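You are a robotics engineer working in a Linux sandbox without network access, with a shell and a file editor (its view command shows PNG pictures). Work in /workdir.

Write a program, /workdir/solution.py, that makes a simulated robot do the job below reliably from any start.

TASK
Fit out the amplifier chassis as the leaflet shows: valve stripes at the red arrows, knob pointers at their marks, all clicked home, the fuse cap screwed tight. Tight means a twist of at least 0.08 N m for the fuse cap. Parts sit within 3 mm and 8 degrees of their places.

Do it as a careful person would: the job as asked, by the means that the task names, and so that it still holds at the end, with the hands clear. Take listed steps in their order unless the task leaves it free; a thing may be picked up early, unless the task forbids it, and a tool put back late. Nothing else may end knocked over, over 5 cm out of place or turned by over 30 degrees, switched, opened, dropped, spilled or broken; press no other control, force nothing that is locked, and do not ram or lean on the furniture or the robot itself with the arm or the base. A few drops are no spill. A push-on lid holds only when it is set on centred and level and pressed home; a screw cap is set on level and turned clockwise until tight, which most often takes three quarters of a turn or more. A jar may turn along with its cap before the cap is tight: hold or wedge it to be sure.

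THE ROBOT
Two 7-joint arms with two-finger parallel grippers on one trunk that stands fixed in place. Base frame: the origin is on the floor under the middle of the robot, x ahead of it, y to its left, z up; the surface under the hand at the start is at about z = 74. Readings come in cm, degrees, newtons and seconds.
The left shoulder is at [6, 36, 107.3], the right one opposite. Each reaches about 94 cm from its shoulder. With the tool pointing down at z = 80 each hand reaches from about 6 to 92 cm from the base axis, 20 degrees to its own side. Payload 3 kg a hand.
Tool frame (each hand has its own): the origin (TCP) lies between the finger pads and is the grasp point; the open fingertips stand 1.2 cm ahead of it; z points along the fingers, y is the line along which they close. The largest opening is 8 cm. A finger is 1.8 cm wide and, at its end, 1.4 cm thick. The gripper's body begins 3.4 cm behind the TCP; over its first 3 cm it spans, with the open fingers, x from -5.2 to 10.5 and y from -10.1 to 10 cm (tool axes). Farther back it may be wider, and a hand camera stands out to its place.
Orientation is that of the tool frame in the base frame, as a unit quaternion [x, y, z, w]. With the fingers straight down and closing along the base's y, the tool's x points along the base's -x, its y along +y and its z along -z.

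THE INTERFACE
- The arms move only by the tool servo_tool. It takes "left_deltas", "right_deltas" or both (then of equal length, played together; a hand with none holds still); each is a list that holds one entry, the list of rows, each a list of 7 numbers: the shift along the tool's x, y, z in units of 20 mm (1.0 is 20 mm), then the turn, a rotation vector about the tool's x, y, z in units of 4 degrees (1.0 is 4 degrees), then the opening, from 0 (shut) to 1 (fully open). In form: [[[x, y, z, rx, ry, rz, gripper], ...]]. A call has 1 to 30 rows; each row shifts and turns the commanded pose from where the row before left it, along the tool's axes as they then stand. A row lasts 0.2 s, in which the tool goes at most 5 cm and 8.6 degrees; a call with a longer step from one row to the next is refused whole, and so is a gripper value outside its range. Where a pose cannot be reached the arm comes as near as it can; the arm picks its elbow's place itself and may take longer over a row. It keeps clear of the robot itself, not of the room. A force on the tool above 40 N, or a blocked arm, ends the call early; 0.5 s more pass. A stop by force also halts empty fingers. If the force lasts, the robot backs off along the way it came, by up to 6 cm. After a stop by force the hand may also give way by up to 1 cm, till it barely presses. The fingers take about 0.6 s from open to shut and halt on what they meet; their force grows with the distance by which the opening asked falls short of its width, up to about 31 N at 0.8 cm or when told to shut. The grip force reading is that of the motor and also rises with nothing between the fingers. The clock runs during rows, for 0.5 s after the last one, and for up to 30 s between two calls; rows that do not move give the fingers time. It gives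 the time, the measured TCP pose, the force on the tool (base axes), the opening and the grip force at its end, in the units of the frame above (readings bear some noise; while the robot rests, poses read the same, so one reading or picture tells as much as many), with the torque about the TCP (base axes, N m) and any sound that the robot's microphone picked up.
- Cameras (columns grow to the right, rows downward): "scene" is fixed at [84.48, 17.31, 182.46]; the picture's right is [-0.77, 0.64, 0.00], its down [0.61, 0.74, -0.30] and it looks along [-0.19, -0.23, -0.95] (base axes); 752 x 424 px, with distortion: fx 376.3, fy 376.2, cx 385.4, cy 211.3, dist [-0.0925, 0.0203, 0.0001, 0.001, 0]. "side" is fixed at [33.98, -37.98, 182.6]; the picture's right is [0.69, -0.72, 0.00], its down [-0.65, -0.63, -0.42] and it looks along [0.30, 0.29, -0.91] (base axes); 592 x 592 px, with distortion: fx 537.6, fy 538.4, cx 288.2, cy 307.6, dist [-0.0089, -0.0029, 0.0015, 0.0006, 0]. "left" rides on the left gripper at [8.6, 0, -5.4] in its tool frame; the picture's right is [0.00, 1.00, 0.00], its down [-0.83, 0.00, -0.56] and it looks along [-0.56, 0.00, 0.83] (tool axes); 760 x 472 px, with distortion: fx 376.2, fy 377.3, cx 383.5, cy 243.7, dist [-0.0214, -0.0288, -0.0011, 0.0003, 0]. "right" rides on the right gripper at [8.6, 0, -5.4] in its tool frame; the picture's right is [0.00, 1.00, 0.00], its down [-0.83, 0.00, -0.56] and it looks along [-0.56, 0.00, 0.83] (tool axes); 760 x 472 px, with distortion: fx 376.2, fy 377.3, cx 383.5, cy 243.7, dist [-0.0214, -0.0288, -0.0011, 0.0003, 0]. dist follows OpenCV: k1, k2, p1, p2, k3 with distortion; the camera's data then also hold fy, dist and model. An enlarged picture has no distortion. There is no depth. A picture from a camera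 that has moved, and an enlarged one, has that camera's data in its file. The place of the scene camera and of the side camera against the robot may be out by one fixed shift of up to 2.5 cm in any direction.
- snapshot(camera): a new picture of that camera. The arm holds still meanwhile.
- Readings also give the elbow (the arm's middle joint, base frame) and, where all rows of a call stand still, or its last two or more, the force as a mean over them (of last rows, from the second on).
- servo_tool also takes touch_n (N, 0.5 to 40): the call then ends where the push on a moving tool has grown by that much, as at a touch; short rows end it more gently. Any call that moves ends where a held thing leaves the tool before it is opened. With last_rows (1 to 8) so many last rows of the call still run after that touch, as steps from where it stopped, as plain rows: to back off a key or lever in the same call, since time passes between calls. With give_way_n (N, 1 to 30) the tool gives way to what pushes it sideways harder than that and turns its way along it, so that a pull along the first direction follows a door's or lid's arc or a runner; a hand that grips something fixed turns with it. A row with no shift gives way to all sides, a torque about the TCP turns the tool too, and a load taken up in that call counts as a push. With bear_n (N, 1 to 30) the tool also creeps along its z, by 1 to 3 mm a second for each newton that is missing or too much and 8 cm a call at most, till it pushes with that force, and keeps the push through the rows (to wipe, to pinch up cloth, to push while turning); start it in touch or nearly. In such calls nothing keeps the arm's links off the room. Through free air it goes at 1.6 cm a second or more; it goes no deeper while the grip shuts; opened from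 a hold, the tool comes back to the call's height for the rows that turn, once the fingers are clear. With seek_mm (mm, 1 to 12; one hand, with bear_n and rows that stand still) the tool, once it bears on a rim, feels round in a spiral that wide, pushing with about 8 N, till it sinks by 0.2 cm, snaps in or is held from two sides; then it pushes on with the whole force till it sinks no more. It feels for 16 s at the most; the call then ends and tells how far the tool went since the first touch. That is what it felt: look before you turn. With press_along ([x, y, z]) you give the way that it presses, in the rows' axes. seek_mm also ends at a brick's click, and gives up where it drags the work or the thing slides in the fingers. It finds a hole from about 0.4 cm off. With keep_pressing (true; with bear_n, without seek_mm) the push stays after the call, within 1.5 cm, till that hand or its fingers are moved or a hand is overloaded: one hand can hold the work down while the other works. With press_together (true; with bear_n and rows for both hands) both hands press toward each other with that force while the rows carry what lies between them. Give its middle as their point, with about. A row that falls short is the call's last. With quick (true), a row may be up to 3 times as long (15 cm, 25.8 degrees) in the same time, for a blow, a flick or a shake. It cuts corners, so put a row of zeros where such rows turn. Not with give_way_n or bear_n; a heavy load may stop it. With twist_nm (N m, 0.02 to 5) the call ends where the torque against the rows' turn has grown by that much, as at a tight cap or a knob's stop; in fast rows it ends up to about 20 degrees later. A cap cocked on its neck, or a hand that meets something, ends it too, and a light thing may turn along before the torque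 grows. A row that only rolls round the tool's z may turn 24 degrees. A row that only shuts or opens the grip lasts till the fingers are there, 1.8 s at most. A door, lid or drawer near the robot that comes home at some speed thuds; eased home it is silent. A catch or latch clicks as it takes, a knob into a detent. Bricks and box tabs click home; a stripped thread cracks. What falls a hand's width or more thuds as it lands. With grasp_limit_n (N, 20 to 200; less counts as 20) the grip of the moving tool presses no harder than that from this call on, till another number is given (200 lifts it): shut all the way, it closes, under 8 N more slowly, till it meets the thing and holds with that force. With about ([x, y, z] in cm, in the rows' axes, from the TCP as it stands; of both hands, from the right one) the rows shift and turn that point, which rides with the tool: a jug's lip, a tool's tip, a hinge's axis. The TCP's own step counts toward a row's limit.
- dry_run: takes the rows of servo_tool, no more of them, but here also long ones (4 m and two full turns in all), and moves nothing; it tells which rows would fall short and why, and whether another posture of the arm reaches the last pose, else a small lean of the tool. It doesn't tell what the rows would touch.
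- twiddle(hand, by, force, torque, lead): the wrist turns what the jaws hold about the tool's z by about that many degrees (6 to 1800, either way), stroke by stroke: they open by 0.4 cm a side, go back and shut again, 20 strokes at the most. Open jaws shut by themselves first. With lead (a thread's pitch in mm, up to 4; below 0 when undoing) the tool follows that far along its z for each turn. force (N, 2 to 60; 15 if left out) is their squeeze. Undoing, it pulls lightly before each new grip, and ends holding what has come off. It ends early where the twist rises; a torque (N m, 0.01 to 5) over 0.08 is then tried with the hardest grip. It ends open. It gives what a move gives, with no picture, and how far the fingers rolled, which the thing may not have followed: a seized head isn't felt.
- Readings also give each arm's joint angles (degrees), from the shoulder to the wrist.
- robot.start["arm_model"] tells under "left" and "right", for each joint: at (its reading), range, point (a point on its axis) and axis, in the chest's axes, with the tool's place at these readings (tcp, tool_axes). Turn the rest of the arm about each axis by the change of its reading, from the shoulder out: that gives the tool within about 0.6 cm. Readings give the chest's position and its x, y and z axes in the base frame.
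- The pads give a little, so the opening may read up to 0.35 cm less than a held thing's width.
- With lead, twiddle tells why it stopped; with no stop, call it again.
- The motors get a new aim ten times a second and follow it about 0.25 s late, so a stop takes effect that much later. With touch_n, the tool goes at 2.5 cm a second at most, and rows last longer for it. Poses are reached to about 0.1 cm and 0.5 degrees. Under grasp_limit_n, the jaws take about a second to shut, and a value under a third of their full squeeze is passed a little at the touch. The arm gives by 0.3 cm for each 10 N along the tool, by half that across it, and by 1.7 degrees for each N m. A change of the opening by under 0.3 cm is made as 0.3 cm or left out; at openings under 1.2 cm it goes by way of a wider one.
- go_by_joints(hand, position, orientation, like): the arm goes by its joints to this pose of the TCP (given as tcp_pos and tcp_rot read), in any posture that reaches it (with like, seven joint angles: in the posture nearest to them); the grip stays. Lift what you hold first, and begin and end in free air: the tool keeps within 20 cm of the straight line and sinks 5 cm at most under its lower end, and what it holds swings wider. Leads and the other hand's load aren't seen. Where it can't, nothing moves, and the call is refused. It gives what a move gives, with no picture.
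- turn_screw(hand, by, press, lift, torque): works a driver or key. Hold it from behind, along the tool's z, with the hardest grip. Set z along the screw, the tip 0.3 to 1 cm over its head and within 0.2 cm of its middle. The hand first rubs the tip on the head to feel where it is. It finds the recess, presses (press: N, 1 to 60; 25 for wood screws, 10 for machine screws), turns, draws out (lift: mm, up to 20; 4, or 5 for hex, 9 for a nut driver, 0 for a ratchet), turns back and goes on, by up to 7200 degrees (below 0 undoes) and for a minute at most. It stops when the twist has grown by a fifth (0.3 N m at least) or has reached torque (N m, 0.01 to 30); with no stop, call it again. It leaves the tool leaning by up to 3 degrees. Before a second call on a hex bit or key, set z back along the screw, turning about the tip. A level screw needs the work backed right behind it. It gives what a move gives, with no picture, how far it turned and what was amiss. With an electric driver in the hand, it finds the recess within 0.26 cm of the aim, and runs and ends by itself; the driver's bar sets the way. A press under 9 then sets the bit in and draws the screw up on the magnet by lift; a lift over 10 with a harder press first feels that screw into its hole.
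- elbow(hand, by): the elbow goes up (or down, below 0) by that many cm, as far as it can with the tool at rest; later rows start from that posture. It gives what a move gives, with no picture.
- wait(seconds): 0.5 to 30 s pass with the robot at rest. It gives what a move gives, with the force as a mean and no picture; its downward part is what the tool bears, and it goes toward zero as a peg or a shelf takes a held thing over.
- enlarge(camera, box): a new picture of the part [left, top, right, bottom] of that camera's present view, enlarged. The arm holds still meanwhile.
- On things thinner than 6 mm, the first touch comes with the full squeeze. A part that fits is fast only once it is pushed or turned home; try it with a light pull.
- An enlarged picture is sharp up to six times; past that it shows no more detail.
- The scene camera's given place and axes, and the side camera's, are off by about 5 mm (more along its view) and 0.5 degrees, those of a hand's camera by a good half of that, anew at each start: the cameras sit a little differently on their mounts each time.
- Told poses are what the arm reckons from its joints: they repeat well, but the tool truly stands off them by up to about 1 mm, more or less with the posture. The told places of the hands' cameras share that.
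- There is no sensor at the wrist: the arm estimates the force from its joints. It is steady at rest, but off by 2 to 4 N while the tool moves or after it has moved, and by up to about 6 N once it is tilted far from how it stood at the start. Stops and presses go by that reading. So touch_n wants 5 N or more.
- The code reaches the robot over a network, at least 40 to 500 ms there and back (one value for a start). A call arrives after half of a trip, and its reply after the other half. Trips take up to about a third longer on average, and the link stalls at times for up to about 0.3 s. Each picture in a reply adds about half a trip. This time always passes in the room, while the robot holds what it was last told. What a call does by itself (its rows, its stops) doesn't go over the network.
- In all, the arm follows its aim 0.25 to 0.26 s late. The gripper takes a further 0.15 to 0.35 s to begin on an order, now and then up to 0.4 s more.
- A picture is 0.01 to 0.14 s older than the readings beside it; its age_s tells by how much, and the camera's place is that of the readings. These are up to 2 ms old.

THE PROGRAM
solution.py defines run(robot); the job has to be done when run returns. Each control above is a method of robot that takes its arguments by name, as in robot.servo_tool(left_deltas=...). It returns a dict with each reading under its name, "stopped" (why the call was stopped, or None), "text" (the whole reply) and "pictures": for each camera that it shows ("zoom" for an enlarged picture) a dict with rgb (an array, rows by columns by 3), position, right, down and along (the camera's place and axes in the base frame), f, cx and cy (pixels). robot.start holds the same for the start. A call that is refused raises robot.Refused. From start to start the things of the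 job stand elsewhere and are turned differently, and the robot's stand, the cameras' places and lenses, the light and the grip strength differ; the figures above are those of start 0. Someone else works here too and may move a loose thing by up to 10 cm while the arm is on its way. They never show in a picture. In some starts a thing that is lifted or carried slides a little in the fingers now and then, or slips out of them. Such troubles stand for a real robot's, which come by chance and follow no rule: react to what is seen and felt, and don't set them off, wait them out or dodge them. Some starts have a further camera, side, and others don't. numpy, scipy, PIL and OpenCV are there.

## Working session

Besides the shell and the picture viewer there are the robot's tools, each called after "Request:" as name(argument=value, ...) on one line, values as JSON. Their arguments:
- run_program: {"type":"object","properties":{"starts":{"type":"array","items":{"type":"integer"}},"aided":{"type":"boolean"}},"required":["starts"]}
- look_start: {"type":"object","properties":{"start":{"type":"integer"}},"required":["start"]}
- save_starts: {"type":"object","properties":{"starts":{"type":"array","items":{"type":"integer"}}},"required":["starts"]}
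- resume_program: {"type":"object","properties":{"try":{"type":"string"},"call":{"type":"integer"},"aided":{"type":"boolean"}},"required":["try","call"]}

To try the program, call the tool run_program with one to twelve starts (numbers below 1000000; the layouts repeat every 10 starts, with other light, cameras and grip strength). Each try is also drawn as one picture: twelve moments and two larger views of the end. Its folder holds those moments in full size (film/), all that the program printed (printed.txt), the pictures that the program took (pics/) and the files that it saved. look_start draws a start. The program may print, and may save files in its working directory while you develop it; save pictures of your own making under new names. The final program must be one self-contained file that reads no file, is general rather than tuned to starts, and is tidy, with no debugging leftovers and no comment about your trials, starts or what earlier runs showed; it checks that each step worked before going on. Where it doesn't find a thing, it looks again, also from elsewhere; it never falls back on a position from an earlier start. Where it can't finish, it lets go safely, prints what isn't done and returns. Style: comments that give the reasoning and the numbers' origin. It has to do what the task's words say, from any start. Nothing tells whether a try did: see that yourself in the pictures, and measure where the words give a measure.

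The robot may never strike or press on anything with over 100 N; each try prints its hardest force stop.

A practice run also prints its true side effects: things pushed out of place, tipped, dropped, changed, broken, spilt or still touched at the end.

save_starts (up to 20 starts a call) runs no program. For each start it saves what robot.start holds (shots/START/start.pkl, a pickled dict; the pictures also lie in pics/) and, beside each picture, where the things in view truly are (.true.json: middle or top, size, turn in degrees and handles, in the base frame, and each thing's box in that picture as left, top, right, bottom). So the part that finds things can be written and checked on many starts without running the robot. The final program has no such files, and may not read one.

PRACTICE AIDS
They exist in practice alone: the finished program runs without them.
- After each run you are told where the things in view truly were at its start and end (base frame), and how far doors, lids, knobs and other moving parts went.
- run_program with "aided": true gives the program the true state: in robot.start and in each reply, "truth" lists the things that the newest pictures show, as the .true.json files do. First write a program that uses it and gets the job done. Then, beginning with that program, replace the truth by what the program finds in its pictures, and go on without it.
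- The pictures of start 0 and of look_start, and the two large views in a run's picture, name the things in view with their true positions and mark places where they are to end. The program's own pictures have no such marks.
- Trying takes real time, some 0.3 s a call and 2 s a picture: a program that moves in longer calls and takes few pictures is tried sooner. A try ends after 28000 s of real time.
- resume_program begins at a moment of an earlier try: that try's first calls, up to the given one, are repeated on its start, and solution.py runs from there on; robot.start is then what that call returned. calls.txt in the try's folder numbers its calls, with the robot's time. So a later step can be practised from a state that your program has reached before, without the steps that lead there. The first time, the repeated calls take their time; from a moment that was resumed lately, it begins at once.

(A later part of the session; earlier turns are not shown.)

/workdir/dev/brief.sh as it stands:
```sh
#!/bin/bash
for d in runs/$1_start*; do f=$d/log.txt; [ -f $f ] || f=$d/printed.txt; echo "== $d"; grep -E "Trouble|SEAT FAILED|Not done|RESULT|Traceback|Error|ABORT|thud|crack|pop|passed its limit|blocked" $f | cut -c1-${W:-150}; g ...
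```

Request:
run_program(starts=[120,121,122,123,124], aided=true)

```text
start 120: the program ran to its end; ended at 2492 s after 888 calls; force stops 0; side effects: none; picture: runs/042_start120/film.png
truly, at the start (base frame, cm): amplifier chassis middle [66.5, -1.0, 80.1], turned -90.0 degrees; glass fuse middle [66.0, -40.0, 76.4], turned -90.0 degrees; small valve middle [66.0, 36.0, 78.1], turned -90.0 degrees; screening can middle [71.1, -24.2, 76.2], turned 157.0 degrees; small valve middle [66.0, 29.0, 78.1], turned -90.0 degrees; screening can middle [76.5, -31.0, 78.0], turned -90.0 degrees; small valve middle [70.2, 23.7, 75.8], turned 166.0 degrees; screening can middle [78.9, -23.8, 76.2], turned 80.0 degrees; output valve middle [75.0, 29.0, 79.7], turned -65.0 degrees; output valve middle [79.9, 22.3, 76.3], turned -140.0 degrees; rectifier valve middle [75.0, 36.0, 78.9], turned -55.0 degrees; filter capacitor middle [66.5, -24.5, 77.7], turned -90.0 degrees; filter capacitor middle [40.0, -26.4, 75.8], turned 17.0 degrees; red pointer knob middle [53.6, -35.0, 75.7], turned -40.0 degrees; blue pointer knob middle [51.7, 22.4, 75.7], turned 109.0 degrees; green pointer knob middle [53.7, 38.5, 75.7], turned 49.0 degrees
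truly, at the end (base frame, cm): amplifier chassis middle [66.5, -1.0, 80.1], turned -90.0 degrees; small valve middle [64.7, 5.5, 82.5], turned 180.0 degrees; screening can middle [64.7, -0.5, 82.7], turned 126.0 degrees; small valve middle [64.7, 11.5, 82.4], turned -169.0 degrees; screening can middle [64.7, 11.5, 82.7], turned 10.0 degrees; small valve middle [64.7, -0.5, 82.5], turned -107.0 degrees; screening can middle [64.7, 5.5, 82.7], turned -166.0 degrees; output valve middle [72.0, 11.5, 84.3], turned -89.0 degrees; output valve middle [72.1, 5.0, 84.3], turned -89.0 degrees; rectifier valve middle [72.1, -1.5, 83.5], turned -91.0 degrees; filter capacitor middle [64.6, -6.8, 82.3], turned -171.0 degrees; filter capacitor middle [64.7, -13.3, 82.3], turned 59.0 degrees; red pointer knob middle [59.2, 12.0, 80.6], turned -91.0 degrees; blue pointer knob middle [59.2, 6.7, 80.6], turned -90.0 degrees; green pointer knob middle [59.2, 1.4, 80.6], turned -90.0 degrees; yellow pointer knob middle [59.2, -3.9, 80.6], turned -90.0 degrees
Trouble: the small valve slipped out of the fingers.
Trouble: the small valve isn't where it was.
Trouble: the red knob slipped out of the fingers.
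RESULT ++++++++++++++++++ troubles 3 t=2492 real=1650 calls=888

start 121: the program ran to its end; ended at 2324 s after 871 calls; force stops 0; side effects: none; picture: runs/042_start121/film.png
truly, at the start (base frame, cm): amplifier chassis middle [66.5, -11.0, 80.1], turned -90.0 degrees; glass fuse middle [66.0, -50.0, 76.4], turned -90.0 degrees; small valve middle [66.0, 26.0, 78.1], turned -90.0 degrees; screening can middle [80.2, -33.0, 76.2], turned 49.0 degrees; small valve middle [66.0, 19.0, 78.1], turned -90.0 degrees; screening can middle [74.3, -39.2, 76.2], turned -29.0 degrees; small valve middle [62.8, 8.8, 76.8], turned 30.0 degrees; screening can middle [76.5, -48.0, 78.0], turned -90.0 degrees; output valve middle [75.0, 19.0, 79.7], turned -65.0 degrees; output valve middle [66.7, 13.8, 77.5], turned 85.0 degrees; rectifier valve middle [75.0, 26.0, 78.9], turned -55.0 degrees; filter capacitor middle [52.2, -33.2, 76.5], turned 101.0 degrees; filter capacitor middle [65.3, -37.2, 76.6], turned 27.0 degrees; red pointer knob middle [47.0, -40.4, 74.9], turned 179.0 degrees; blue pointer knob middle [51.6, 12.9, 75.7], turned 89.0 degrees; green pointer knob middle [50.7, 28.6, 75.7], turned -120.0 degrees
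truly, at the end (base frame, cm): amplifier chassis middle [66.5, -11.0, 80.1], turned -90.0 degrees; glass fuse middle [58.9, -24.5, 81.0], turned -90.0 degrees; small valve middle [64.7, -4.5, 82.4], turned 50.0 degrees; screening can middle [64.7, -10.5, 82.7], turned -34.0 degrees; small valve middle [64.7, 1.5, 82.4], turned -91.0 degrees; screening can middle [64.7, -4.5, 82.7], turned 89.0 degrees; small valve middle [64.6, -10.5, 82.5], turned 57.0 degrees; screening can middle [64.7, 1.5, 82.7], turned -172.0 degrees; output valve middle [72.1, 1.5, 84.2], turned -91.0 degrees; output valve middle [72.0, -5.0, 84.3], turned -90.0 degrees; rectifier valve middle [72.0, -11.4, 83.5], turned -91.0 degrees; filter capacitor middle [64.6, -23.4, 82.3], turned 101.0 degrees; filter capacitor middle [64.6, -16.8, 82.3], turned 158.0 degrees; red pointer knob middle [59.2, 2.0, 80.6], turned -90.0 degrees; blue pointer knob middle [59.2, -3.3, 80.6], turned -90.0 degrees; green pointer knob middle [59.2, -8.6, 80.6], turned -90.0 degrees
Trouble: the fuse cap isn't where it was.
Trouble: the fuse cap slipped out of the fingers.
RESULT ++++++++++++++++++ troubles 2 t=2324 real=1592 calls=871

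start 122: the program ran to its end; ended at 2375 s after 869 calls; force stops 0; side effects: none; picture: runs/042_start122/film.png
truly, at the start (base frame, cm): amplifier chassis middle [71.5, -1.0, 80.1], turned -90.0 degrees; glass fuse middle [71.0, -40.0, 76.4], turned -90.0 degrees; small valve middle [71.0, 36.0, 78.1], turned -90.0 degrees; screening can middle [75.6, -28.9, 76.2], turned 172.0 degrees; small valve middle [71.0, 29.0, 78.1], turned -90.0 degrees; screening can middle [85.4, -28.3, 76.2], turned 10.0 degrees; small valve middle [62.7, 24.9, 75.8], turned 131.0 degrees; screening can middle [81.5, -38.0, 78.0], turned -90.0 degrees; output valve middle [80.0, 29.0, 79.7], turned -65.0 degrees; output valve middle [71.8, 21.6, 77.5], turned 107.0 degrees; rectifier valve middle [80.0, 36.0, 78.9], turned -55.0 degrees; filter capacitor middle [52.3, -21.1, 75.7], turned 121.0 degrees; filter capacitor middle [66.6, -21.2, 76.6], turned 93.0 degrees; red pointer knob middle [53.3, -33.5, 75.1], turned 96.0 degrees; blue pointer knob middle [56.3, 19.8, 75.7], turned 50.0 degrees; green pointer knob middle [60.7, 33.8, 75.7], turned 27.0 degrees
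truly, at the end (base frame, cm): amplifier chassis middle [71.5, -1.0, 80.1], turned -90.0 degrees; glass fuse middle [63.8, -14.5, 81.0], turned 92.0 degrees; small valve middle [69.6, 11.5, 82.5], turned -89.0 degrees; screening can middle [69.7, 5.5, 82.7], turned -82.0 degrees; small valve middle [69.6, 5.5, 82.5], turned -141.0 degrees; screening can middle [69.7, -0.5, 82.7], turned 177.0 degrees; small valve middle [69.7, -0.5, 82.4], turned -8.0 degrees; screening can middle [69.7, 11.5, 82.7], turned -74.0 degrees; output valve middle [77.0, 11.5, 84.3], turned -91.0 degrees; output valve middle [76.9, 5.0, 84.3], turned -90.0 degrees; rectifier valve middle [77.0, -1.5, 83.5], turned -90.0 degrees; filter capacitor middle [69.7, -6.7, 82.3], turned -115.0 degrees; filter capacitor middle [69.6, -13.4, 82.3], turned -4.0 degrees; red pointer knob middle [64.2, 12.0, 80.6], turned -90.0 degrees; blue pointer knob middle [64.2, 6.7, 80.6], turned -90.0 degrees; green pointer knob middle [64.2, 1.4, 80.6], turned -90.0 degrees
RESULT ++++++++++++++++++ troubles 0 t=2375 real=1574 calls=867

start 123: the program ran to its end; ended at 2254 s after 807 calls; force stops 0; side effects: none; picture: runs/042_start123/film.png
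truly, at the start (base frame, cm): amplifier chassis middle [76.5, -1.0, 80.1], turned -90.0 degrees; glass fuse middle [76.0, -40.0, 76.4], turned -90.0 degrees; small valve middle [76.0, 36.0, 78.1], turned -90.0 degrees; screening can middle [80.9, -26.2, 76.2], turned -21.0 degrees; small valve middle [76.0, 29.0, 78.1], turned -90.0 degrees; screening can middle [86.5, -31.0, 78.0], turned -90.0 degrees; small valve middle [80.2, 24.5, 75.8], turned 89.0 degrees; screening can middle [86.5, -38.0, 78.0], turned -90.0 degrees; output valve middle [85.0, 29.0, 79.7], turned -65.0 degrees; output valve middle [89.8, 23.1, 76.3], turned -87.0 degrees; rectifier valve middle [85.0, 36.0, 78.9], turned -55.0 degrees; filter capacitor middle [73.3, -23.5, 76.5], turned 49.0 degrees; filter capacitor middle [67.4, -24.1, 76.5], turned -5.0 degrees; red pointer knob middle [68.9, -36.7, 75.7], turned 161.0 degrees; blue pointer knob middle [67.0, 22.0, 75.7], turned -115.0 degrees; green pointer knob middle [65.3, 39.3, 75.7], turned -107.0 degrees
truly, at the end (base frame, cm): amplifier chassis middle [76.4, -1.0, 80.1], turned -90.0 degrees; glass fuse middle [68.8, -14.5, 81.0], turned -164.0 degrees; small valve middle [74.6, 5.5, 82.5], turned 90.0 degrees; screening can middle [74.6, -0.5, 82.7], turned -26.0 degrees; small valve middle [74.6, 11.5, 82.4], turned -180.0 degrees; screening can middle [74.6, 5.5, 82.7], turned -59.0 degrees; small valve middle [74.6, -0.5, 82.5], turned -72.0 degrees; screening can middle [74.6, 11.5, 82.7], turned -100.0 degrees; output valve middle [81.9, 11.5, 84.3], turned -91.0 degrees; output valve middle [82.0, 5.0, 84.3], turned -90.0 degrees; rectifier valve middle [82.0, -1.4, 83.5], turned -91.0 degrees; filter capacitor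 middle [74.6, -13.5, 82.3], turned -83.0 degrees; filter capacitor middle [74.6, -6.8, 82.3], turned 178.0 degrees; red pointer knob middle [69.1, 12.0, 80.6], turned -90.0 degrees; blue pointer knob middle [69.1, 6.7, 80.6], turned -90.0 degrees; green pointer knob middle [69.1, 1.4, 80.6], turned -90.0 degrees
RESULT ++++++++++++++++++ troubles 0 t=2254 real=1536 calls=807

start 124: the program ran to its end; ended at 2083 s after 785 calls; force stops 0; side effects: none; picture: runs/042_start124/film.png
truly, at the start (base frame, cm): amplifier chassis middle [76.5, -11.0, 80.1], turned -90.0 degrees; glass fuse middle [76.0, -50.0, 76.4], turned -90.0 degrees; small valve middle [76.0, 26.0, 78.1], turned -90.0 degrees; screening can middle [87.6, -36.7, 76.2], turned -55.0 degrees; small valve middle [76.0, 19.0, 78.1], turned -90.0 degrees; screening can middle [82.8, -37.3, 76.2], turned -9.0 degrees; small valve middle [76.0, 12.0, 78.1], turned -90.0 degrees; screening can middle [86.5, -48.0, 78.0], turned -90.0 degrees; output valve middle [85.0, 19.0, 79.7], turned -65.0 degrees; output valve middle [85.0, 12.0, 79.7], turned -110.0 degrees; rectifier valve middle [85.0, 26.0, 78.9], turned -55.0 degrees; filter capacitor middle [73.7, -35.6, 76.6], turned 57.0 degrees; filter capacitor middle [76.5, -42.0, 77.7], turned -90.0 degrees; red pointer knob middle [61.1, -44.8, 75.7], turned 143.0 degrees; blue pointer knob middle [53.0, 13.7, 74.9], turned 166.0 degrees; green pointer knob middle [59.5, 26.2, 75.3], turned 151.0 degrees
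truly, at the end (base frame, cm): amplifier chassis middle [76.5, -11.0, 80.1], turned -90.0 degrees; glass fuse middle [68.8, -24.5, 81.0], turned -80.0 degrees; small valve middle [74.6, 1.5, 82.4], turned 179.0 degrees; screening can middle [74.7, -10.5, 82.7], turned 53.0 degrees; small valve middle [74.7, -4.5, 82.4], turned 8.0 degrees; screening can middle [74.7, -4.5, 82.7], turned 52.0 degrees; small valve middle [74.6, -10.5, 82.4], turned -49.0 degrees; screening can middle [74.7, 1.5, 82.7], turned -109.0 degrees; output valve middle [82.0, 1.5, 84.3], turned -90.0 degrees; output valve middle [82.0, -5.0, 84.3], turned -91.0 degrees; rectifier valve middle [82.0, -11.5, 83.5], turned -91.0 degrees; filter capacitor middle [74.6, -23.4, 82.3], turned 175.0 degrees; filter capacitor middle [74.6, -16.9, 82.3], turned 170.0 degrees; red pointer knob middle [69.2, 2.0, 80.6], turned -90.0 degrees; blue pointer knob middle [69.2, -3.3, 80.6], turned -90.0 degrees; green pointer knob middle [69.2, -8.6, 80.6], turned -90.0 degrees
Trouble: the green knob slipped out of the fingers.
RESULT ++++++++++++++++++ troubles 1 t=2083 real=1338 calls=785
```

```bash
cd /workdir && cp keep/final_037.py solution.py && bash dev/brief.sh 042; f=runs/042_start120/log.txt; a=$(grep -n "=== 11 " $f | head -1 | cut -d: -f1); b=$(grep -n "=== 12 " $f | head -1 | cut -d: -f1); sed -n "${a},${b}p" $f | sed 's/the force on the tool changed by as much as was asked.*/TOUCH/' | cut -c1-240; grep "truth glass fuse" $f | tail -2 | cut -c1-220
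```

```text
== runs/042_start120
Trouble: the small valve slipped out of the fingers.
Trouble: the small valve isn't where it was.
Trouble: the red knob slipped out of the fingers.
RESULT ++++++++++++++++++ troubles 3 t=2492 real=1650 calls=888
L [0]m +-0.11 [1]mmm +-0.06 [2]m +-0.14 [3]m +-0.11 [4]m +-0.11 [5]mmmmmm +-0.09 [6]m +-0.08 [7]mmm 0.70 0.79 +-0.08 [8]mmm 0.83 0.82 0.79 +-0.07 [9]m +0.00 [10]mm +-0.01 [11]m +0.62 [12]m +0.31 [13]mm +-0.03 [14]m 0.91 1.06 +-0.06 [15]m 0.99 1.02 +-0.28 [16]m +-0.04 [17]mm +-0.22
17
== runs/042_start121
Trouble: the fuse cap isn't where it was.
Trouble: the fuse cap slipped out of the fingers.
RESULT ++++++++++++++++++ troubles 2 t=2324 real=1592 calls=871
L [0]m +-0.14 [1]mm +-0.01 [2]m +-0.10 [3]m +-0.27 [4]m +-0.24 [5]mmm +-0.07 [6]m +-0.08 [7]mm +-0.30 [8]mmm 0.84 0.78 +-0.07 [9]mm +0.00 [10]mm +0.02 [11]m +-0.01 [12]mmmmm +0.26 [13]m +-0.09 [14]m +-0.13 [15]mm +-0.20 [16]m +-0.22 [17]m 0.97 +-0.07
18
== runs/042_start122
RESULT ++++++++++++++++++ troubles 0 t=2375 real=1574 calls=867
L [0]m +-0.18 [1]mm +-0.10 [2]m +-0.10 [3]m +-0.11 [4]m +-0.08 [5]mmm +-0.14 [6]m 0.85 0.85 0.84 +-0.05 [7]mmm +-0.19 [8]mmm +-0.08 [9]mm +-0.02 [10]mmm +-0.02 [11]m +0.19 [12]m 0.73 +0.31 [13]mmm 0.95 +-0.08 [14]m 0.84 +-0.09 [15]m 0.89 +-0.11 [16]mm +-0.08 [17]m +-0.11
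17
== runs/042_start123
RESULT ++++++++++++++++++ troubles 0 t=2254 real=1536 calls=807
L [0]m +-0.08 [1]mmmm +-0.06 [2]m +-0.05 [3]m +-0.07 [4]m 0.68 0.62 0.63 0.62 0.60 0.60 +-0.08 [5]mmm +-0.10 [6]m +-0.08 [7]m +-0.08 [8]mmm 0.83 +-0.00 [9]mmm +0.00 [10]mm +-0.00 [11]m +0.58 [12]m +0.39 [13]m 0.66 +-0.04 [14]m +-0.05 [15]m 0.86 0.91 0.97 +-0.12 [16]m +0.04 [17]m +-0.04
17
== runs/042_start124
Trouble: the green knob slipped out of the fingers.
RESULT ++++++++++++++++++ troubles 1 t=2083 real=1338 calls=785
L [0]m +-0.05 [1]m +-0.15 [2]mm +-0.07 [3]m +-0.12 [4]m +-0.23 [5]m +-0.10 [6]m +-0.05 [7]mmm +-0.08 [8]mmm +-0.06 [9]m +0.07 [10]mm +0.02 [11]m +0.56 [12]mm +0.33 [13]m +-0.01 [14]m +0.01 [15]mmm +-0.07 [16]mm +-0.04 [17]m +-0.01
17
=== 11 fuse #588 t=1651 real=1141
  study #588-592 fuse views 2 score 0.96 [ 66.06 -40.04  76.29] tilt 0.0/-56 spin 0.2 marked False moved [0.08 0.02 0.  ]  | truth glass fuse [66.0, -40.0, 76.4] tilt 0 yaw -90.0
  move #592 right cost 6.2 lean 7/7 w 0.6 op 2.6 from [ 66.06 -40.04  77.69] to [ 58.96 -14.56  82.32] SEAT
  hover #594 score 0.90 shift [-0.05 -0.06 -0.  ]
    #596 t=1673 r {'touch_n': 7.0} p=[65.93, -40.05, 77.69] F=[2.0, -1.4, 3.2] o=2.62 g=0.0
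  gripped #597 o=0.53 hold [-0.19 -0.    1.4 ]
    #598 t=1676 r {'touch_n': 20.0} p=[65.92, -40.09, 79.31] F=[0.7, 0.0, 0.0] o=0.53 g=31.3
  held #600 score 0.89 shift [-0.03 -0.04 -0.03] spin -0.0 at [ 59.15 -14.57  84.39] | truth glass fuse [59.2, -14.5, 84.5] tilt 0 yaw -130.0
  chassis #600 n 77 (array([-0.05,  0.02,  0.  ]), 0.88)
    #602 t=1686 r {'touch_n': 7.0} p=[58.87, -14.49, 82.93] F=[-1.0, -0.7, 2.7] o=0.53 g=31.3 stopped in row 21 (right hand): TOUCH
  press #602 ok True above 0.62 off [-0.01  0.02]
  study #605-607 fuse views 2 score 0.94 [ 58.96 -14.56  80.92] tilt 0.0/-160 spin -39.6 marked False moved [ 0.05 -0.03 -0.62] off seat [ 0.02 -0.01 -0.  ] | truth glass fuse [58.9, -14.5, 81.0] tilt 0 yaw -129.0
=== 12 fuse cap #607 t=1695 real=1164
  held #600 score 0.89 shift [-0.03 -0.04 -0.03] spin -0.0 at [ 59.15 -14.57  84.39] | truth glass fuse [59.2, -14.5, 84.5] tilt 0 yaw -130.0
  study #605-607 fuse views 2 score 0.94 [ 58.96 -14.56  80.92] tilt 0.0/-160 spin -39.6 marked False moved [ 0.05 -0.03 -0.62] off seat [ 0.02 -0.01 -0.  ] | truth glass fuse [58.9, -14.5, 81.0] tilt 0 yaw -129.0
```

```bash
cd /workdir && cat build.sh && ls && ls keep src && md5sum solution.py keep/final_037.py && wc -l src/*.py
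```

```text
#!/bin/bash
# build.sh [final | experiment file]
cd /workdir
if [ "$1" = final ]; then cat src/[0-9]*.py > solution.py; else cat src/[0-9]*.py dev/devtail.py $1 > solution.py; fi
python3 -m py_compile solution.py && wc -l solution.py
__pycache__
build.sh
dev
keep
pics
runs
shots
solution.py
src
start0
tools_show.py
keep:
final_037.py
src_021
src_030
src_031
src_033
src_034
src_037

src:
10_base.py
20_shapes.py
25_things.py
30_view.py
40_bench.py
50_arm.py
60_plan.py
70_scout.py
80_job.py
b61b51f75e6630b25d846b164ff9d893  solution.py
b61b51f75e6630b25d846b164ff9d893  keep/final_037.py
   109 src/10_base.py
   126 src/20_shapes.py
   156 src/25_things.py
   240 src/30_view.py
   458 src/40_bench.py
   215 src/50_arm.py
   313 src/60_plan.py
   166 src/70_scout.py
   334 src/80_job.py
  2117 total
```

```bash
cd /workdir && ./build.sh final && cp -r src keep/src_043 && cp solution.py keep/final_043.py && diff keep/final_037.py solution.py; grep -n -i -E "open\(|pickle|truth|imwrite|debug|dbg|start [0-9]|run [0-9]|trial" solution.py | head -30
```

```text
2117 solution.py
353c353
<          Seat(FUSE, HOLDER, 2.2, 0.1, 1.2, clicks=False, lean=12.0), Seat(FUSE_CAP, HOLDER, 3.3, 1.52, 0.58, clicks=False, lean=12.0),
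---
>          Seat(FUSE, HOLDER, 2.2, 0.1, 1.2, clicks=False, lean=12.0), Seat(FUSE_CAP, HOLDER, 3.3, 1.52, 0.58, clicks=False),
1792a1793,1794
> TIGHT = 0.15             # N m for the cap, nearly twice what is asked for
> PITCH = 0.15             # of its thread: it sinks by 0.3 cm in two turns
1936,1941c1938,1946
<     def screw_on(self, arm):
<         """Turn the cap until the twist has twice in a row reached nearly twice what is asked for."""
<         part, start, stops = arm.load, arm.tool, 0
<         arm.load = None
<         for _ in range(30):  # the thread takes about two turns, or 16 strokes
<             arm.reply = arm.robot.twiddle(hand=arm.side, by=45.0, force=15.0, torque=0.15, lead=1.5)
---
>     def turn_cap(self, arm, way, most, torque):
>         """Turn the cap on (way 1) or off (-1) until the twist has twice in a row reached that many N m.
> 
>         A stroke is 45 degrees, for which the hand has room.  Gives the number of those that went freely.
>         """
>         part, arm.load = arm.load, None
>         start, strokes, stops = arm.tool, 0, 0
>         while strokes < most and stops < 2:
>             arm.reply = arm.robot.twiddle(hand=arm.side, by=45.0 * way, force=15.0, torque=torque, lead=10.0 * PITCH * way)
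1942a1948
>             strokes += stops == 0
1944,1947c1950
<             start[2, 3] = arm.tool[2, 3]
<             arm.glide(start)
<             if stops == 2:
<                 break
---
>             arm.glide(shifted(start, -way * PITCH * strokes / 8.0 * UP))
1949c1952,1960
<         return stops == 2
---
>         return strokes
> 
>     def screw_on(self, arm):
>         """Whether the cap has come tight.  Its thread takes about two turns, or 16 strokes."""
>         strokes = self.turn_cap(arm, 1, 30, TIGHT)
>         if strokes < 6:  # one that binds within three quarters of a turn may sit cocked: back it off and begin anew
>             self.turn_cap(arm, -1, 20, 2.0 * TIGHT)
>             strokes = self.turn_cap(arm, 1, 30, TIGHT)
>         return 6 <= strokes < 30
1984,1985c1995,1996
<         if not part.fast:
<             return False
---
>         if not part.fast or part.hides:  # the cap's thread has drawn it to its place
>             return part.fast
```

```bash
cd /workdir && cat src/10_base.py src/80_job.py
```

```text
"""Fit out the valve amplifier chassis.

Lengths are in cm, angles in degrees, forces in N.  A pose is a 4 x 4 matrix in the base frame.
"""
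import contextlib
import copy
import itertools
import re
from dataclasses import dataclass
from functools import cached_property, lru_cache

import cv2
import numpy as np
from scipy import linalg, ndimage, sparse
from scipy.spatial.transform import Rotation

# ---------------------------------------------------------------------------------------------
# Geometry (most helpers take stacks of vectors or poses as well as single ones)
# ---------------------------------------------------------------------------------------------

UP = np.array([0.0, 0.0, 1.0])
DOWN = np.diag([-1.0, 1.0, -1.0])  # tool axes with the fingers down, closing along the base's y
CELL = 0.2                         # side of a cell of the height maps
CORNER = np.array([10.0, -90.0])   # they cover all that the hands can reach on the table
MAP_SIZE = (550, 900)


def norm(v):
    return np.linalg.norm(v, axis=-1)


def unit(v):
    return v / np.maximum(norm(v), 1e-9)[..., None]


def dot(a, b):
    return np.sum(a * b, axis=-1)


def wrap(degrees):
    return (degrees + 180.0) % 360.0 - 180.0


def heading(degrees):
    """The level unit vector at this angle from the base's x."""
    angle = np.radians(degrees)
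    return np.stack([np.cos(angle), np.sin(angle), np.zeros_like(angle)], axis=-1)


def bearing(v):
    return np.degrees(np.arctan2(v[..., 1], v[..., 0]))


def angle_between(a, b):
    return np.degrees(np.arccos(np.clip(dot(unit(a), unit(b)), -1.0, 1.0)))


def turn(vector):
    """The rotation matrix of a rotation vector in degrees."""
    vector = np.asarray(vector, float)
    matrices = Rotation.from_rotvec(vector.reshape(-1, 3), degrees=True).as_matrix()
    return matrices.reshape(vector.shape + (3,))


def yawed(degrees):
    return turn(np.multiply.outer(degrees, UP))


def swing(a, b):
    """The rotation vector of the shortest turn from direction a to direction b."""
    axis = np.cross(a, b) + [1e-7, 0.0, 0.0]  # opposite directions need some axis too
    return unit(axis) * angle_between(a, b)[..., None]


def frame(axes=np.eye(3), place=np.zeros(3)):
    axes, place = np.asarray(axes, float), np.asarray(place, float)
    pose = np.zeros(np.broadcast_shapes(axes.shape[:-2], place.shape[:-1]) + (4, 4))
    pose[..., :3, :3], pose[..., :3, 3], pose[..., 3, 3] = axes, place, 1.0
    return pose


def place_of(pose):
    return pose[..., :3, 3]


def axis_of(pose):
    return pose[..., :3, 2]


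def shifted(pose, by):
    return frame(pose[..., :3, :3], place_of(pose) + by)


def carry(pose, points):
    """Points given in a pose's own frame, in the frame that the pose is given in."""
    return np.asarray(points) @ np.swapaxes(pose[..., :3, :3], -1, -2) + place_of(pose)[..., None, :]


def grid(*axes):
    return np.stack(np.meshgrid(*axes, indexing="ij"), axis=-1).reshape(-1, len(axes)).astype(float)


def corners(x, y, z):
    return grid(x, y, z)


def cells_of(points):
    index = np.rint((points[..., :2] - CORNER) / CELL).astype(int)
    return np.clip(index[..., 0], 0, MAP_SIZE[0] - 1), np.clip(index[..., 1], 0, MAP_SIZE[1] - 1)


# ---------------------------------------------------------------------------------------------
# The job
# ---------------------------------------------------------------------------------------------

MOVES = 15               # tries for one seat; a lying part takes three moves when all goes well
TOUCH = 7.0              # a push that counts as a touch; the force reading drifts by up to 4 N
PRESS = 33.0             # push fits take up to 30 N, and the arm backs off at 40
TIGHT = 0.15             # N m for the cap, nearly twice what is asked for
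PITCH = 0.15             # of its thread: it sinks by 0.3 cm in two turns
# Where a part is tried around its aim if it meets a rim, as the seats take their parts only from
# about 0.1 cm off: an even spiral, out to 0.27 cm along the line on which the fingers close and to
# 0.43 across it, where neither the pads nor the hand's camera fix the part's place as well.
PROBES = 0.06 * np.sqrt(np.arange(32.0))[:, None] * heading(137.5 * np.arange(32.0)) * [0.8, 1.3, 0.0]


def squared(hold, endwise):
    """A part's pose in the tool's frame once the pads have centred it and, by its sides, turned it flat to them."""
    along = axis_of(hold) * [1, endwise, 1]
    return frame(turn(swing(axis_of(hold), along)) @ hold[:3, :3], place_of(hold) * [1, 0, 1])


class Job(Scout):

    # ---- taking and leaving

    def approach(self, part, move):
        """Come down around a part, after a last look at it from just above, and shut the fingers."""
        arm, kind = move.arm, part.kind
        rise = kind.hull(part.pose)[:, 2].max() + 1.5 - carry(move.start, fingers(move.opening))[:, 2].min()
        hover, planned = shifted(move.start, max(rise, 3.5) * UP), part.place
        arm.aperture = move.opening
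        self.travel(arm, hover)
        view = arm.picture(part.place, kind.length + 6.0)
        self.bench.mask(view, part)
        pose, score = best_fit([view], kind.shape, part.pose[None], doubt((0.15, 0.15, 0.03), 0.5), (0.3, 0.2, 0.12))
        if part.hides:
            pose = part.pose
        elif score < SURE or norm(place_of(pose) - part.place) > 0.25:
            pose = part.pose
            self.study(part)
            if norm(place_of(pose) - part.place) > 0.2 or angle_between(axis_of(pose), axis_of(part.pose)) > 5.0:
                raise Mishap(f"the {kind.name} has moved")
            self.travel(arm, hover)
        start = shifted(move.start, place_of(pose) - planned)
        arm.glide(shifted(start, 3.0 * UP))
        arm.glide(start, 0.3, touch_n=TOUCH)
        if arm.tool[2, 3] > start[2, 3] + 0.5:  # a finger that lands on the part itself stops higher up than that
            raise Lost(part, "or something next to it is in the fingers' way")
        arm.grip(0.0)
        endwise = move.width == kind.length
        if abs(arm.opening - move.width) > 0.5 + 0.2 * endwise or arm.opening < kind.radius:  # the pads give by up to 0.35 cm
            arm.grip(move.opening)
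            raise Lost(part, "isn't between the fingers as it should be")
        arm.load, arm.touched, arm.hold = part, part, squared(np.linalg.inv(arm.tool) @ pose, endwise)

    def lift(self, arm, opening):
        part = arm.load
        if arm.glide(shifted(arm.tool, 1.6 * UP), 0.4, touch_n=20.0):
            self.let_go(arm, opening)
            raise Lost(part, "didn't come up freely")
        part.seat, part.fast = None, False

    def aim(self, arm, goal, lift):
        """Hold the part that high over its goal, and take a picture that tells how it sits in the fingers."""
        kind = arm.load.kind
        self.travel(arm, shifted(goal @ np.linalg.inv(arm.hold), lift * UP))
        view = arm.picture(place_of(arm.tool @ arm.hold) - 0.25 * kind.length * UP, kind.length + 12.0)
        arm.hold = np.linalg.inv(arm.tool) @ fit_held(view, kind, arm.tool @ arm.hold)
        return view

    def let_go(self, arm, opening):
        """Open the fingers and rise until they are clear of the part."""
        part, arm.load = arm.load, None
        self.bench.put(part, arm.tool @ arm.hold)
        arm.grip(opening)
        rise = part.kind.hull(part.pose)[:, 2].max() + 1.5 - carry(arm.tool, fingers(opening))[:, 2].min()
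        arm.glide(shifted(arm.tool, max(rise, 3.5) * UP), 1.0)

    def put_down(self, arm, goal, opening):
        self.aim(arm, goal, 1.8)
        # Short rows keep the touch light, although the stop takes effect 0.25 s late.
        arm.glide(shifted(goal @ np.linalg.inv(arm.hold), -0.9 * UP), 0.085, touch_n=5.0)
        self.let_go(arm, opening)

    def put_aside(self, arm):
        """Put down what the hand holds, in any way in which it will rest."""
        if (goal := Room(self.bench, arm.load).rest_for(arm)) is None:
            raise Mishap(f"there is no room to put down the {arm.load.kind.name}")
        self.put_down(arm, goal, min(arm.opening + 2.0, 8.0))

    def shove(self, part, move):
        arm = move.arm
        arm.aperture = 0.0
        self.travel(arm, shifted(move.start, 4.0 * UP))
        if arm.glide(move.start, 0.3, touch_n=TOUCH) or arm.glide(move.end, 0.3, touch_n=2 * TOUCH):
            arm.glide(shifted(arm.tool, 4.0 * UP), 1.0)
            raise Lost(part, "can't be pushed along")
        arm.glide(shifted(arm.tool, 0.8 * unit(place_of(move.start) - place_of(move.end)) + 0.3 * UP), 0.5)
        arm.glide(shifted(arm.tool, 4.0 * UP), 1.0)
        part.pose = move.pose

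    # ---- fitting

    def sight(self, arm, seat, spin):
        """The tool's pose for a part at home.  With part and chassis in one picture, the errors of arm and camera drop out."""
        view = self.aim(arm, seat.pose(self.bench.chassis, spin=spin), seat.mouth - seat.depth + 1.3)
        if seat.kind.mark == "pointer":  # a knob has flats, which the pads turn to themselves
            arm.hold = arm.hold @ frame(yawed(pointer_skew(view, seat.kind, arm.tool @ arm.hold) or 0.0))
        self.bench.mask(view, arm.load)
        view.hide(arm.load.kind.hull(arm.tool @ arm.hold))
        if (chassis := sight_chassis(view, self.bench.chassis)) is None:
            raise Moved("the chassis isn't where it was")
        creep = np.linalg.inv(self.bench.chassis) @ chassis  # the pushes shift it a little
        self.bench.move_chassis(self.bench.chassis @ frame(yawed(0.5 * bearing(creep[:3, 0])), place_of(creep) * [0.5, 0.5, 0.0]))
        return seat.pose(chassis, spin=spin) @ np.linalg.inv(arm.hold)

    def press(self, arm, tool, seat):
        """Lower the part lightly and, unless it has met a rim, push it home."""
        arm.push(shifted(tool, -0.6 * UP), TOUCH)
        height = arm.tool[2, 3] - tool[2, 3]
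        if not seat.clicks:
            arm.load.fast = height <= seat.entered
        elif height <= seat.entered:
            # A push bends the arm up by 0.05 cm for each N, and outwards by a quarter of that.
            inward = unit((arm.shoulder - place_of(tool)) * [1, 1, 0])
            arm.push(shifted(arm.tool, (1.7 + height) * (inward / 4.0 - UP)), PRESS)

    def withdraw(self, arm, tool, seat):
        """Lift a part that hasn't gone in clear of its seat, as sliding on a rim would tilt it."""
        clear = frame(arm.tool[:3, :3], [*arm.tool[:2, 3], tool[2, 3] + seat.mouth - seat.depth + 0.7])
        if seat.kind is FUSE_CAP:  # a cap that resists has caught its thread
            arm.load.fast = bool(arm.glide(clear, 0.2, touch_n=10.0))
        else:
            arm.glide(clear, 0.5)

    def insert(self, arm, move):
        """Try the part at its aim and then around it."""
        seat, spin = move.seat, bearing((np.linalg.inv(self.bench.chassis) @ move.pose)[:3, 0])
        for number, probe in enumerate(PROBES):
            if number % 8 == 0:  # it may have slid in the fingers meanwhile
                aim = self.sight(arm, seat, spin)
                if angle_between(aim[:3, 1], move.end[:3, 1]) > 8.0 and np.isinf(Room(self.bench, arm.load).costs([arm], aim, move.opening)):
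                    raise Mishap(f"the {seat.kind.name} has turned so far in the fingers that the hand has no room")
            tool = shifted(aim, yawed(bearing(aim[:3, 1])) @ probe)
            arm.glide(shifted(tool, (seat.mouth - seat.depth + 0.45) * UP), 0.5)
            self.press(arm, tool, seat)
            if not arm.load.fast:
                self.withdraw(arm, tool, seat)
            if arm.load.fast:
                return
        raise Mishap(f"the {seat.kind.name} didn't go into its seat")

    def turn_cap(self, arm, way, most, torque):
        """Turn the cap on (way 1) or off (-1) until the twist has twice in a row reached that many N m.

        A stroke is 45 degrees, for which the hand has room.  Gives the number of those that went freely.
        """
        part, arm.load = arm.load, None
        start, strokes, stops = arm.tool, 0, 0
        while strokes < most and stops < 2:
            arm.reply = arm.robot.twiddle(hand=arm.side, by=45.0 * way, force=15.0, torque=torque, lead=10.0 * PITCH * way)
            stops = stops + 1 if "twist" in (arm.reply["stopped"] or "") else 0
            strokes += stops == 0
            arm.aperture = arm.opening
            arm.glide(shifted(start, -way * PITCH * strokes / 8.0 * UP))
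        arm.load = part
        return strokes

    def screw_on(self, arm):
        """Whether the cap has come tight.  Its thread takes about two turns, or 16 strokes."""
        strokes = self.turn_cap(arm, 1, 30, TIGHT)
        if strokes < 6:  # one that binds within three quarters of a turn may sit cocked: back it off and begin anew
            self.turn_cap(arm, -1, 20, 2.0 * TIGHT)
            strokes = self.turn_cap(arm, 1, 30, TIGHT)
        return 6 <= strokes < 30

    def install(self, arm, move):
        part, seat = arm.load, move.seat
        if part.seat:  # it may only have to be turned, set upright or pressed
            tool = move.pose @ np.linalg.inv(arm.hold)
            arm.glide(frame(tool[:3, :3], [*tool[:2, 3], arm.tool[2, 3]]), 0.5)
            self.press(arm, tool, seat)
            if not part.fast and part.hides:
                self.withdraw(arm, tool, seat)
            elif not part.fast:
                self.lift(arm, move.opening)
        if not part.fast:
            self.insert(arm, move)
        if seat.kind is FUSE_CAP:
            part.fast = self.screw_on(arm)
        self.let_go(arm, move.opening)
        if not part.hides:
            self.verify(part, seat, [arm.picture(part.place, part.kind.length + 6.0)])

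    def verify(self, part, seat, views=()):
        """Look at a part that has been fitted.  Rework is a risk, so a fault has to show twice.

        In between the chassis is sighted anew: a part that clings to an opening finger drags it along.
        """
        placing, fast = np.linalg.inv(self.bench.chassis) @ part.pose, part.fast
        with contextlib.suppress(Lost):
            self.study(part, views)
        if not self.is_home(part):
            part.pose, part.seat, part.fast = self.bench.chassis @ placing, seat, fast
            self.locate()
            self.study(part)

    def is_home(self, part):
        """Whether a part is fast, and well within the 8 degrees that are asked for.  Its seat leaves it 0.1 cm of play."""
        if not part.fast or part.hides:  # the cap's thread has drawn it to its place
            return part.fast
        error = np.linalg.inv(part.seat.pose(self.bench.chassis)) @ part.pose
        return (norm(error[:2, 3]) < 0.5 and abs(error[2, 3]) < 0.4 and part.tilt < part.seat.lean
                and (not part.kind.mark or part.marked and abs(bearing(error[:3, 0])) < 5.0))

    def is_done(self, seat):
        return any(part.seat is seat and self.is_home(part) for part in self.bench.parts)

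    def choose(self, seat):
        """The part for a seat and its next move, or else a move that gets a neighbour out of its way."""
        parts = ([part for part in self.bench.parts if part.seat is seat]
                 or [part for part in self.bench.parts if part.kind is seat.kind and not part.seat])
        if not parts:
            raise Missing(seat)
        part = min(parts, key=lambda part: Planner(self.bench, self.arms, part, seat).effort())
        if not part.seat:
            self.study(part)
        planner = Planner(self.bench, self.arms, part, seat)
        move, effort = planner.best(), planner.effort()
        if move and planner.taking.min() <= AWKWARD:
            return part, move
        near = [other for other in self.bench.parts if other is not part and not other.seat and norm(other.place - part.place) < 15.0]
        eased = {other: min(Planner(self.bench, self.arms, part, seat, other).effort(), 99.0) + 0.1 * norm(other.place - part.place) for other in near}
        near.sort(key=eased.get)
        if cleared := self.clear([other for other in near if eased[other] + DETOUR < min(effort, 99.0)], part):
            return cleared
        if (shove := planner.shove()) and (move is None or shove.cost + DETOUR / 2 < planner.taking.min()):
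            return part, shove
        if choice := (part, move) if move else self.clear(near, part):  # it may take more than one out of the way
            return choice
        raise Stuck(f"the {part.kind.name} can't be taken")

    def clear(self, others, part):
        """The first of these parts that can be moved out of the way of another, with its move; else None."""
        for other in others:
            self.study(other)
            if move := Planner(self.bench, self.arms, other, next(seat for seat in SEATS if seat.kind is other.kind)).away_from(part.place):
                return other, move
        return None

    def advance(self, seat):
        """Make one move that brings a part nearer to this seat."""
        part, move = self.choose(seat)
        if not move.width:
            return self.shove(part, move)
        self.bench.failures.append(move.start)  # it counts as one until the part has been taken
        self.approach(part, move)
        if not (move.seat and part.seat is move.seat):
            self.lift(move.arm, move.opening)
        self.bench.failures.pop()
        if move.seat:
            self.install(move.arm, move)
        else:
            self.put_down(move.arm, move.pose, move.opening)

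    def recover(self, mishap):
        """Get the hands free, and find again whatever has gone astray."""
        for arm in self.arms:
            if arm.load:
                self.put_aside(arm)
        if isinstance(mishap, Moved):
            self.locate()
        if isinstance(mishap, (Missing, Moved)) or self.misses > 2:  # a search nearby then only turns up things that look like it
            self.misses = 0
            self.survey()
            if isinstance(mishap, Missing) and mishap.seat.kind is FUSE_CAP and all(part.kind is not FUSE_CAP for part in self.bench.parts):
                self.bench.parts.append(Part(FUSE_CAP, mishap.seat.pose(self.bench.chassis), mishap.seat))  # feel for it there
        elif mishap.place is not None:
            self.search_near(mishap.place)

    def attempt(self, step, *arguments):
        """Take a step, and if it goes wrong put things in order again, as far as that can be done.  Gives the mishaps."""
        mishaps = []
        for _ in range(4):
            try:
                step(*arguments)
                break
            except Mishap as mishap:
                print(f"Trouble: {mishap}.")
                mishaps.append(mishap)
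                step, arguments = self.recover, [mishap]
        return mishaps

    def fit(self, seat):
        covered = [other for other in SEATS[:SEATS.index(seat)] if other.spot == seat.spot]
        for _ in range(MOVES):
            if self.is_done(seat) or not all(map(self.is_done, covered)) or any(arm.load for arm in self.arms):
                break
            if any(isinstance(mishap, Stuck) for mishap in self.attempt(self.advance, seat)):
                break

    def inspect(self):
        """Look again at each part that shows: fitting its neighbours may have disturbed it."""
        for part in sorted(self.bench.parts, key=lambda part: -part.place[1]):
            if part.fast and part.kind not in (SMALL_VALVE, FUSE, FUSE_CAP):
                self.attempt(self.verify, part, part.seat)

    def finish(self):
        """Bring both hands clear of the work, and tell what isn't done."""
        for arm in self.arms:
            if arm.load:
                self.attempt(self.put_aside, arm)
            self.attempt(self.travel, arm, arm.home)
        for number, seat in enumerate(SEATS, 1):
            if not self.is_done(seat):
                print(f"Not done: step {number}, the {seat.kind.name}.")


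def run(robot):
    job = Job(robot)
    try:
        job.set_up()
        job.survey()
        for _ in range(3):
            for seat in SEATS:
                job.fit(seat)
            job.inspect()
            if all(map(job.is_done, SEATS)):
                break
    except (Mishap, robot.Refused) as trouble:
        print(f"Trouble: {trouble}.")
    job.finish()
```

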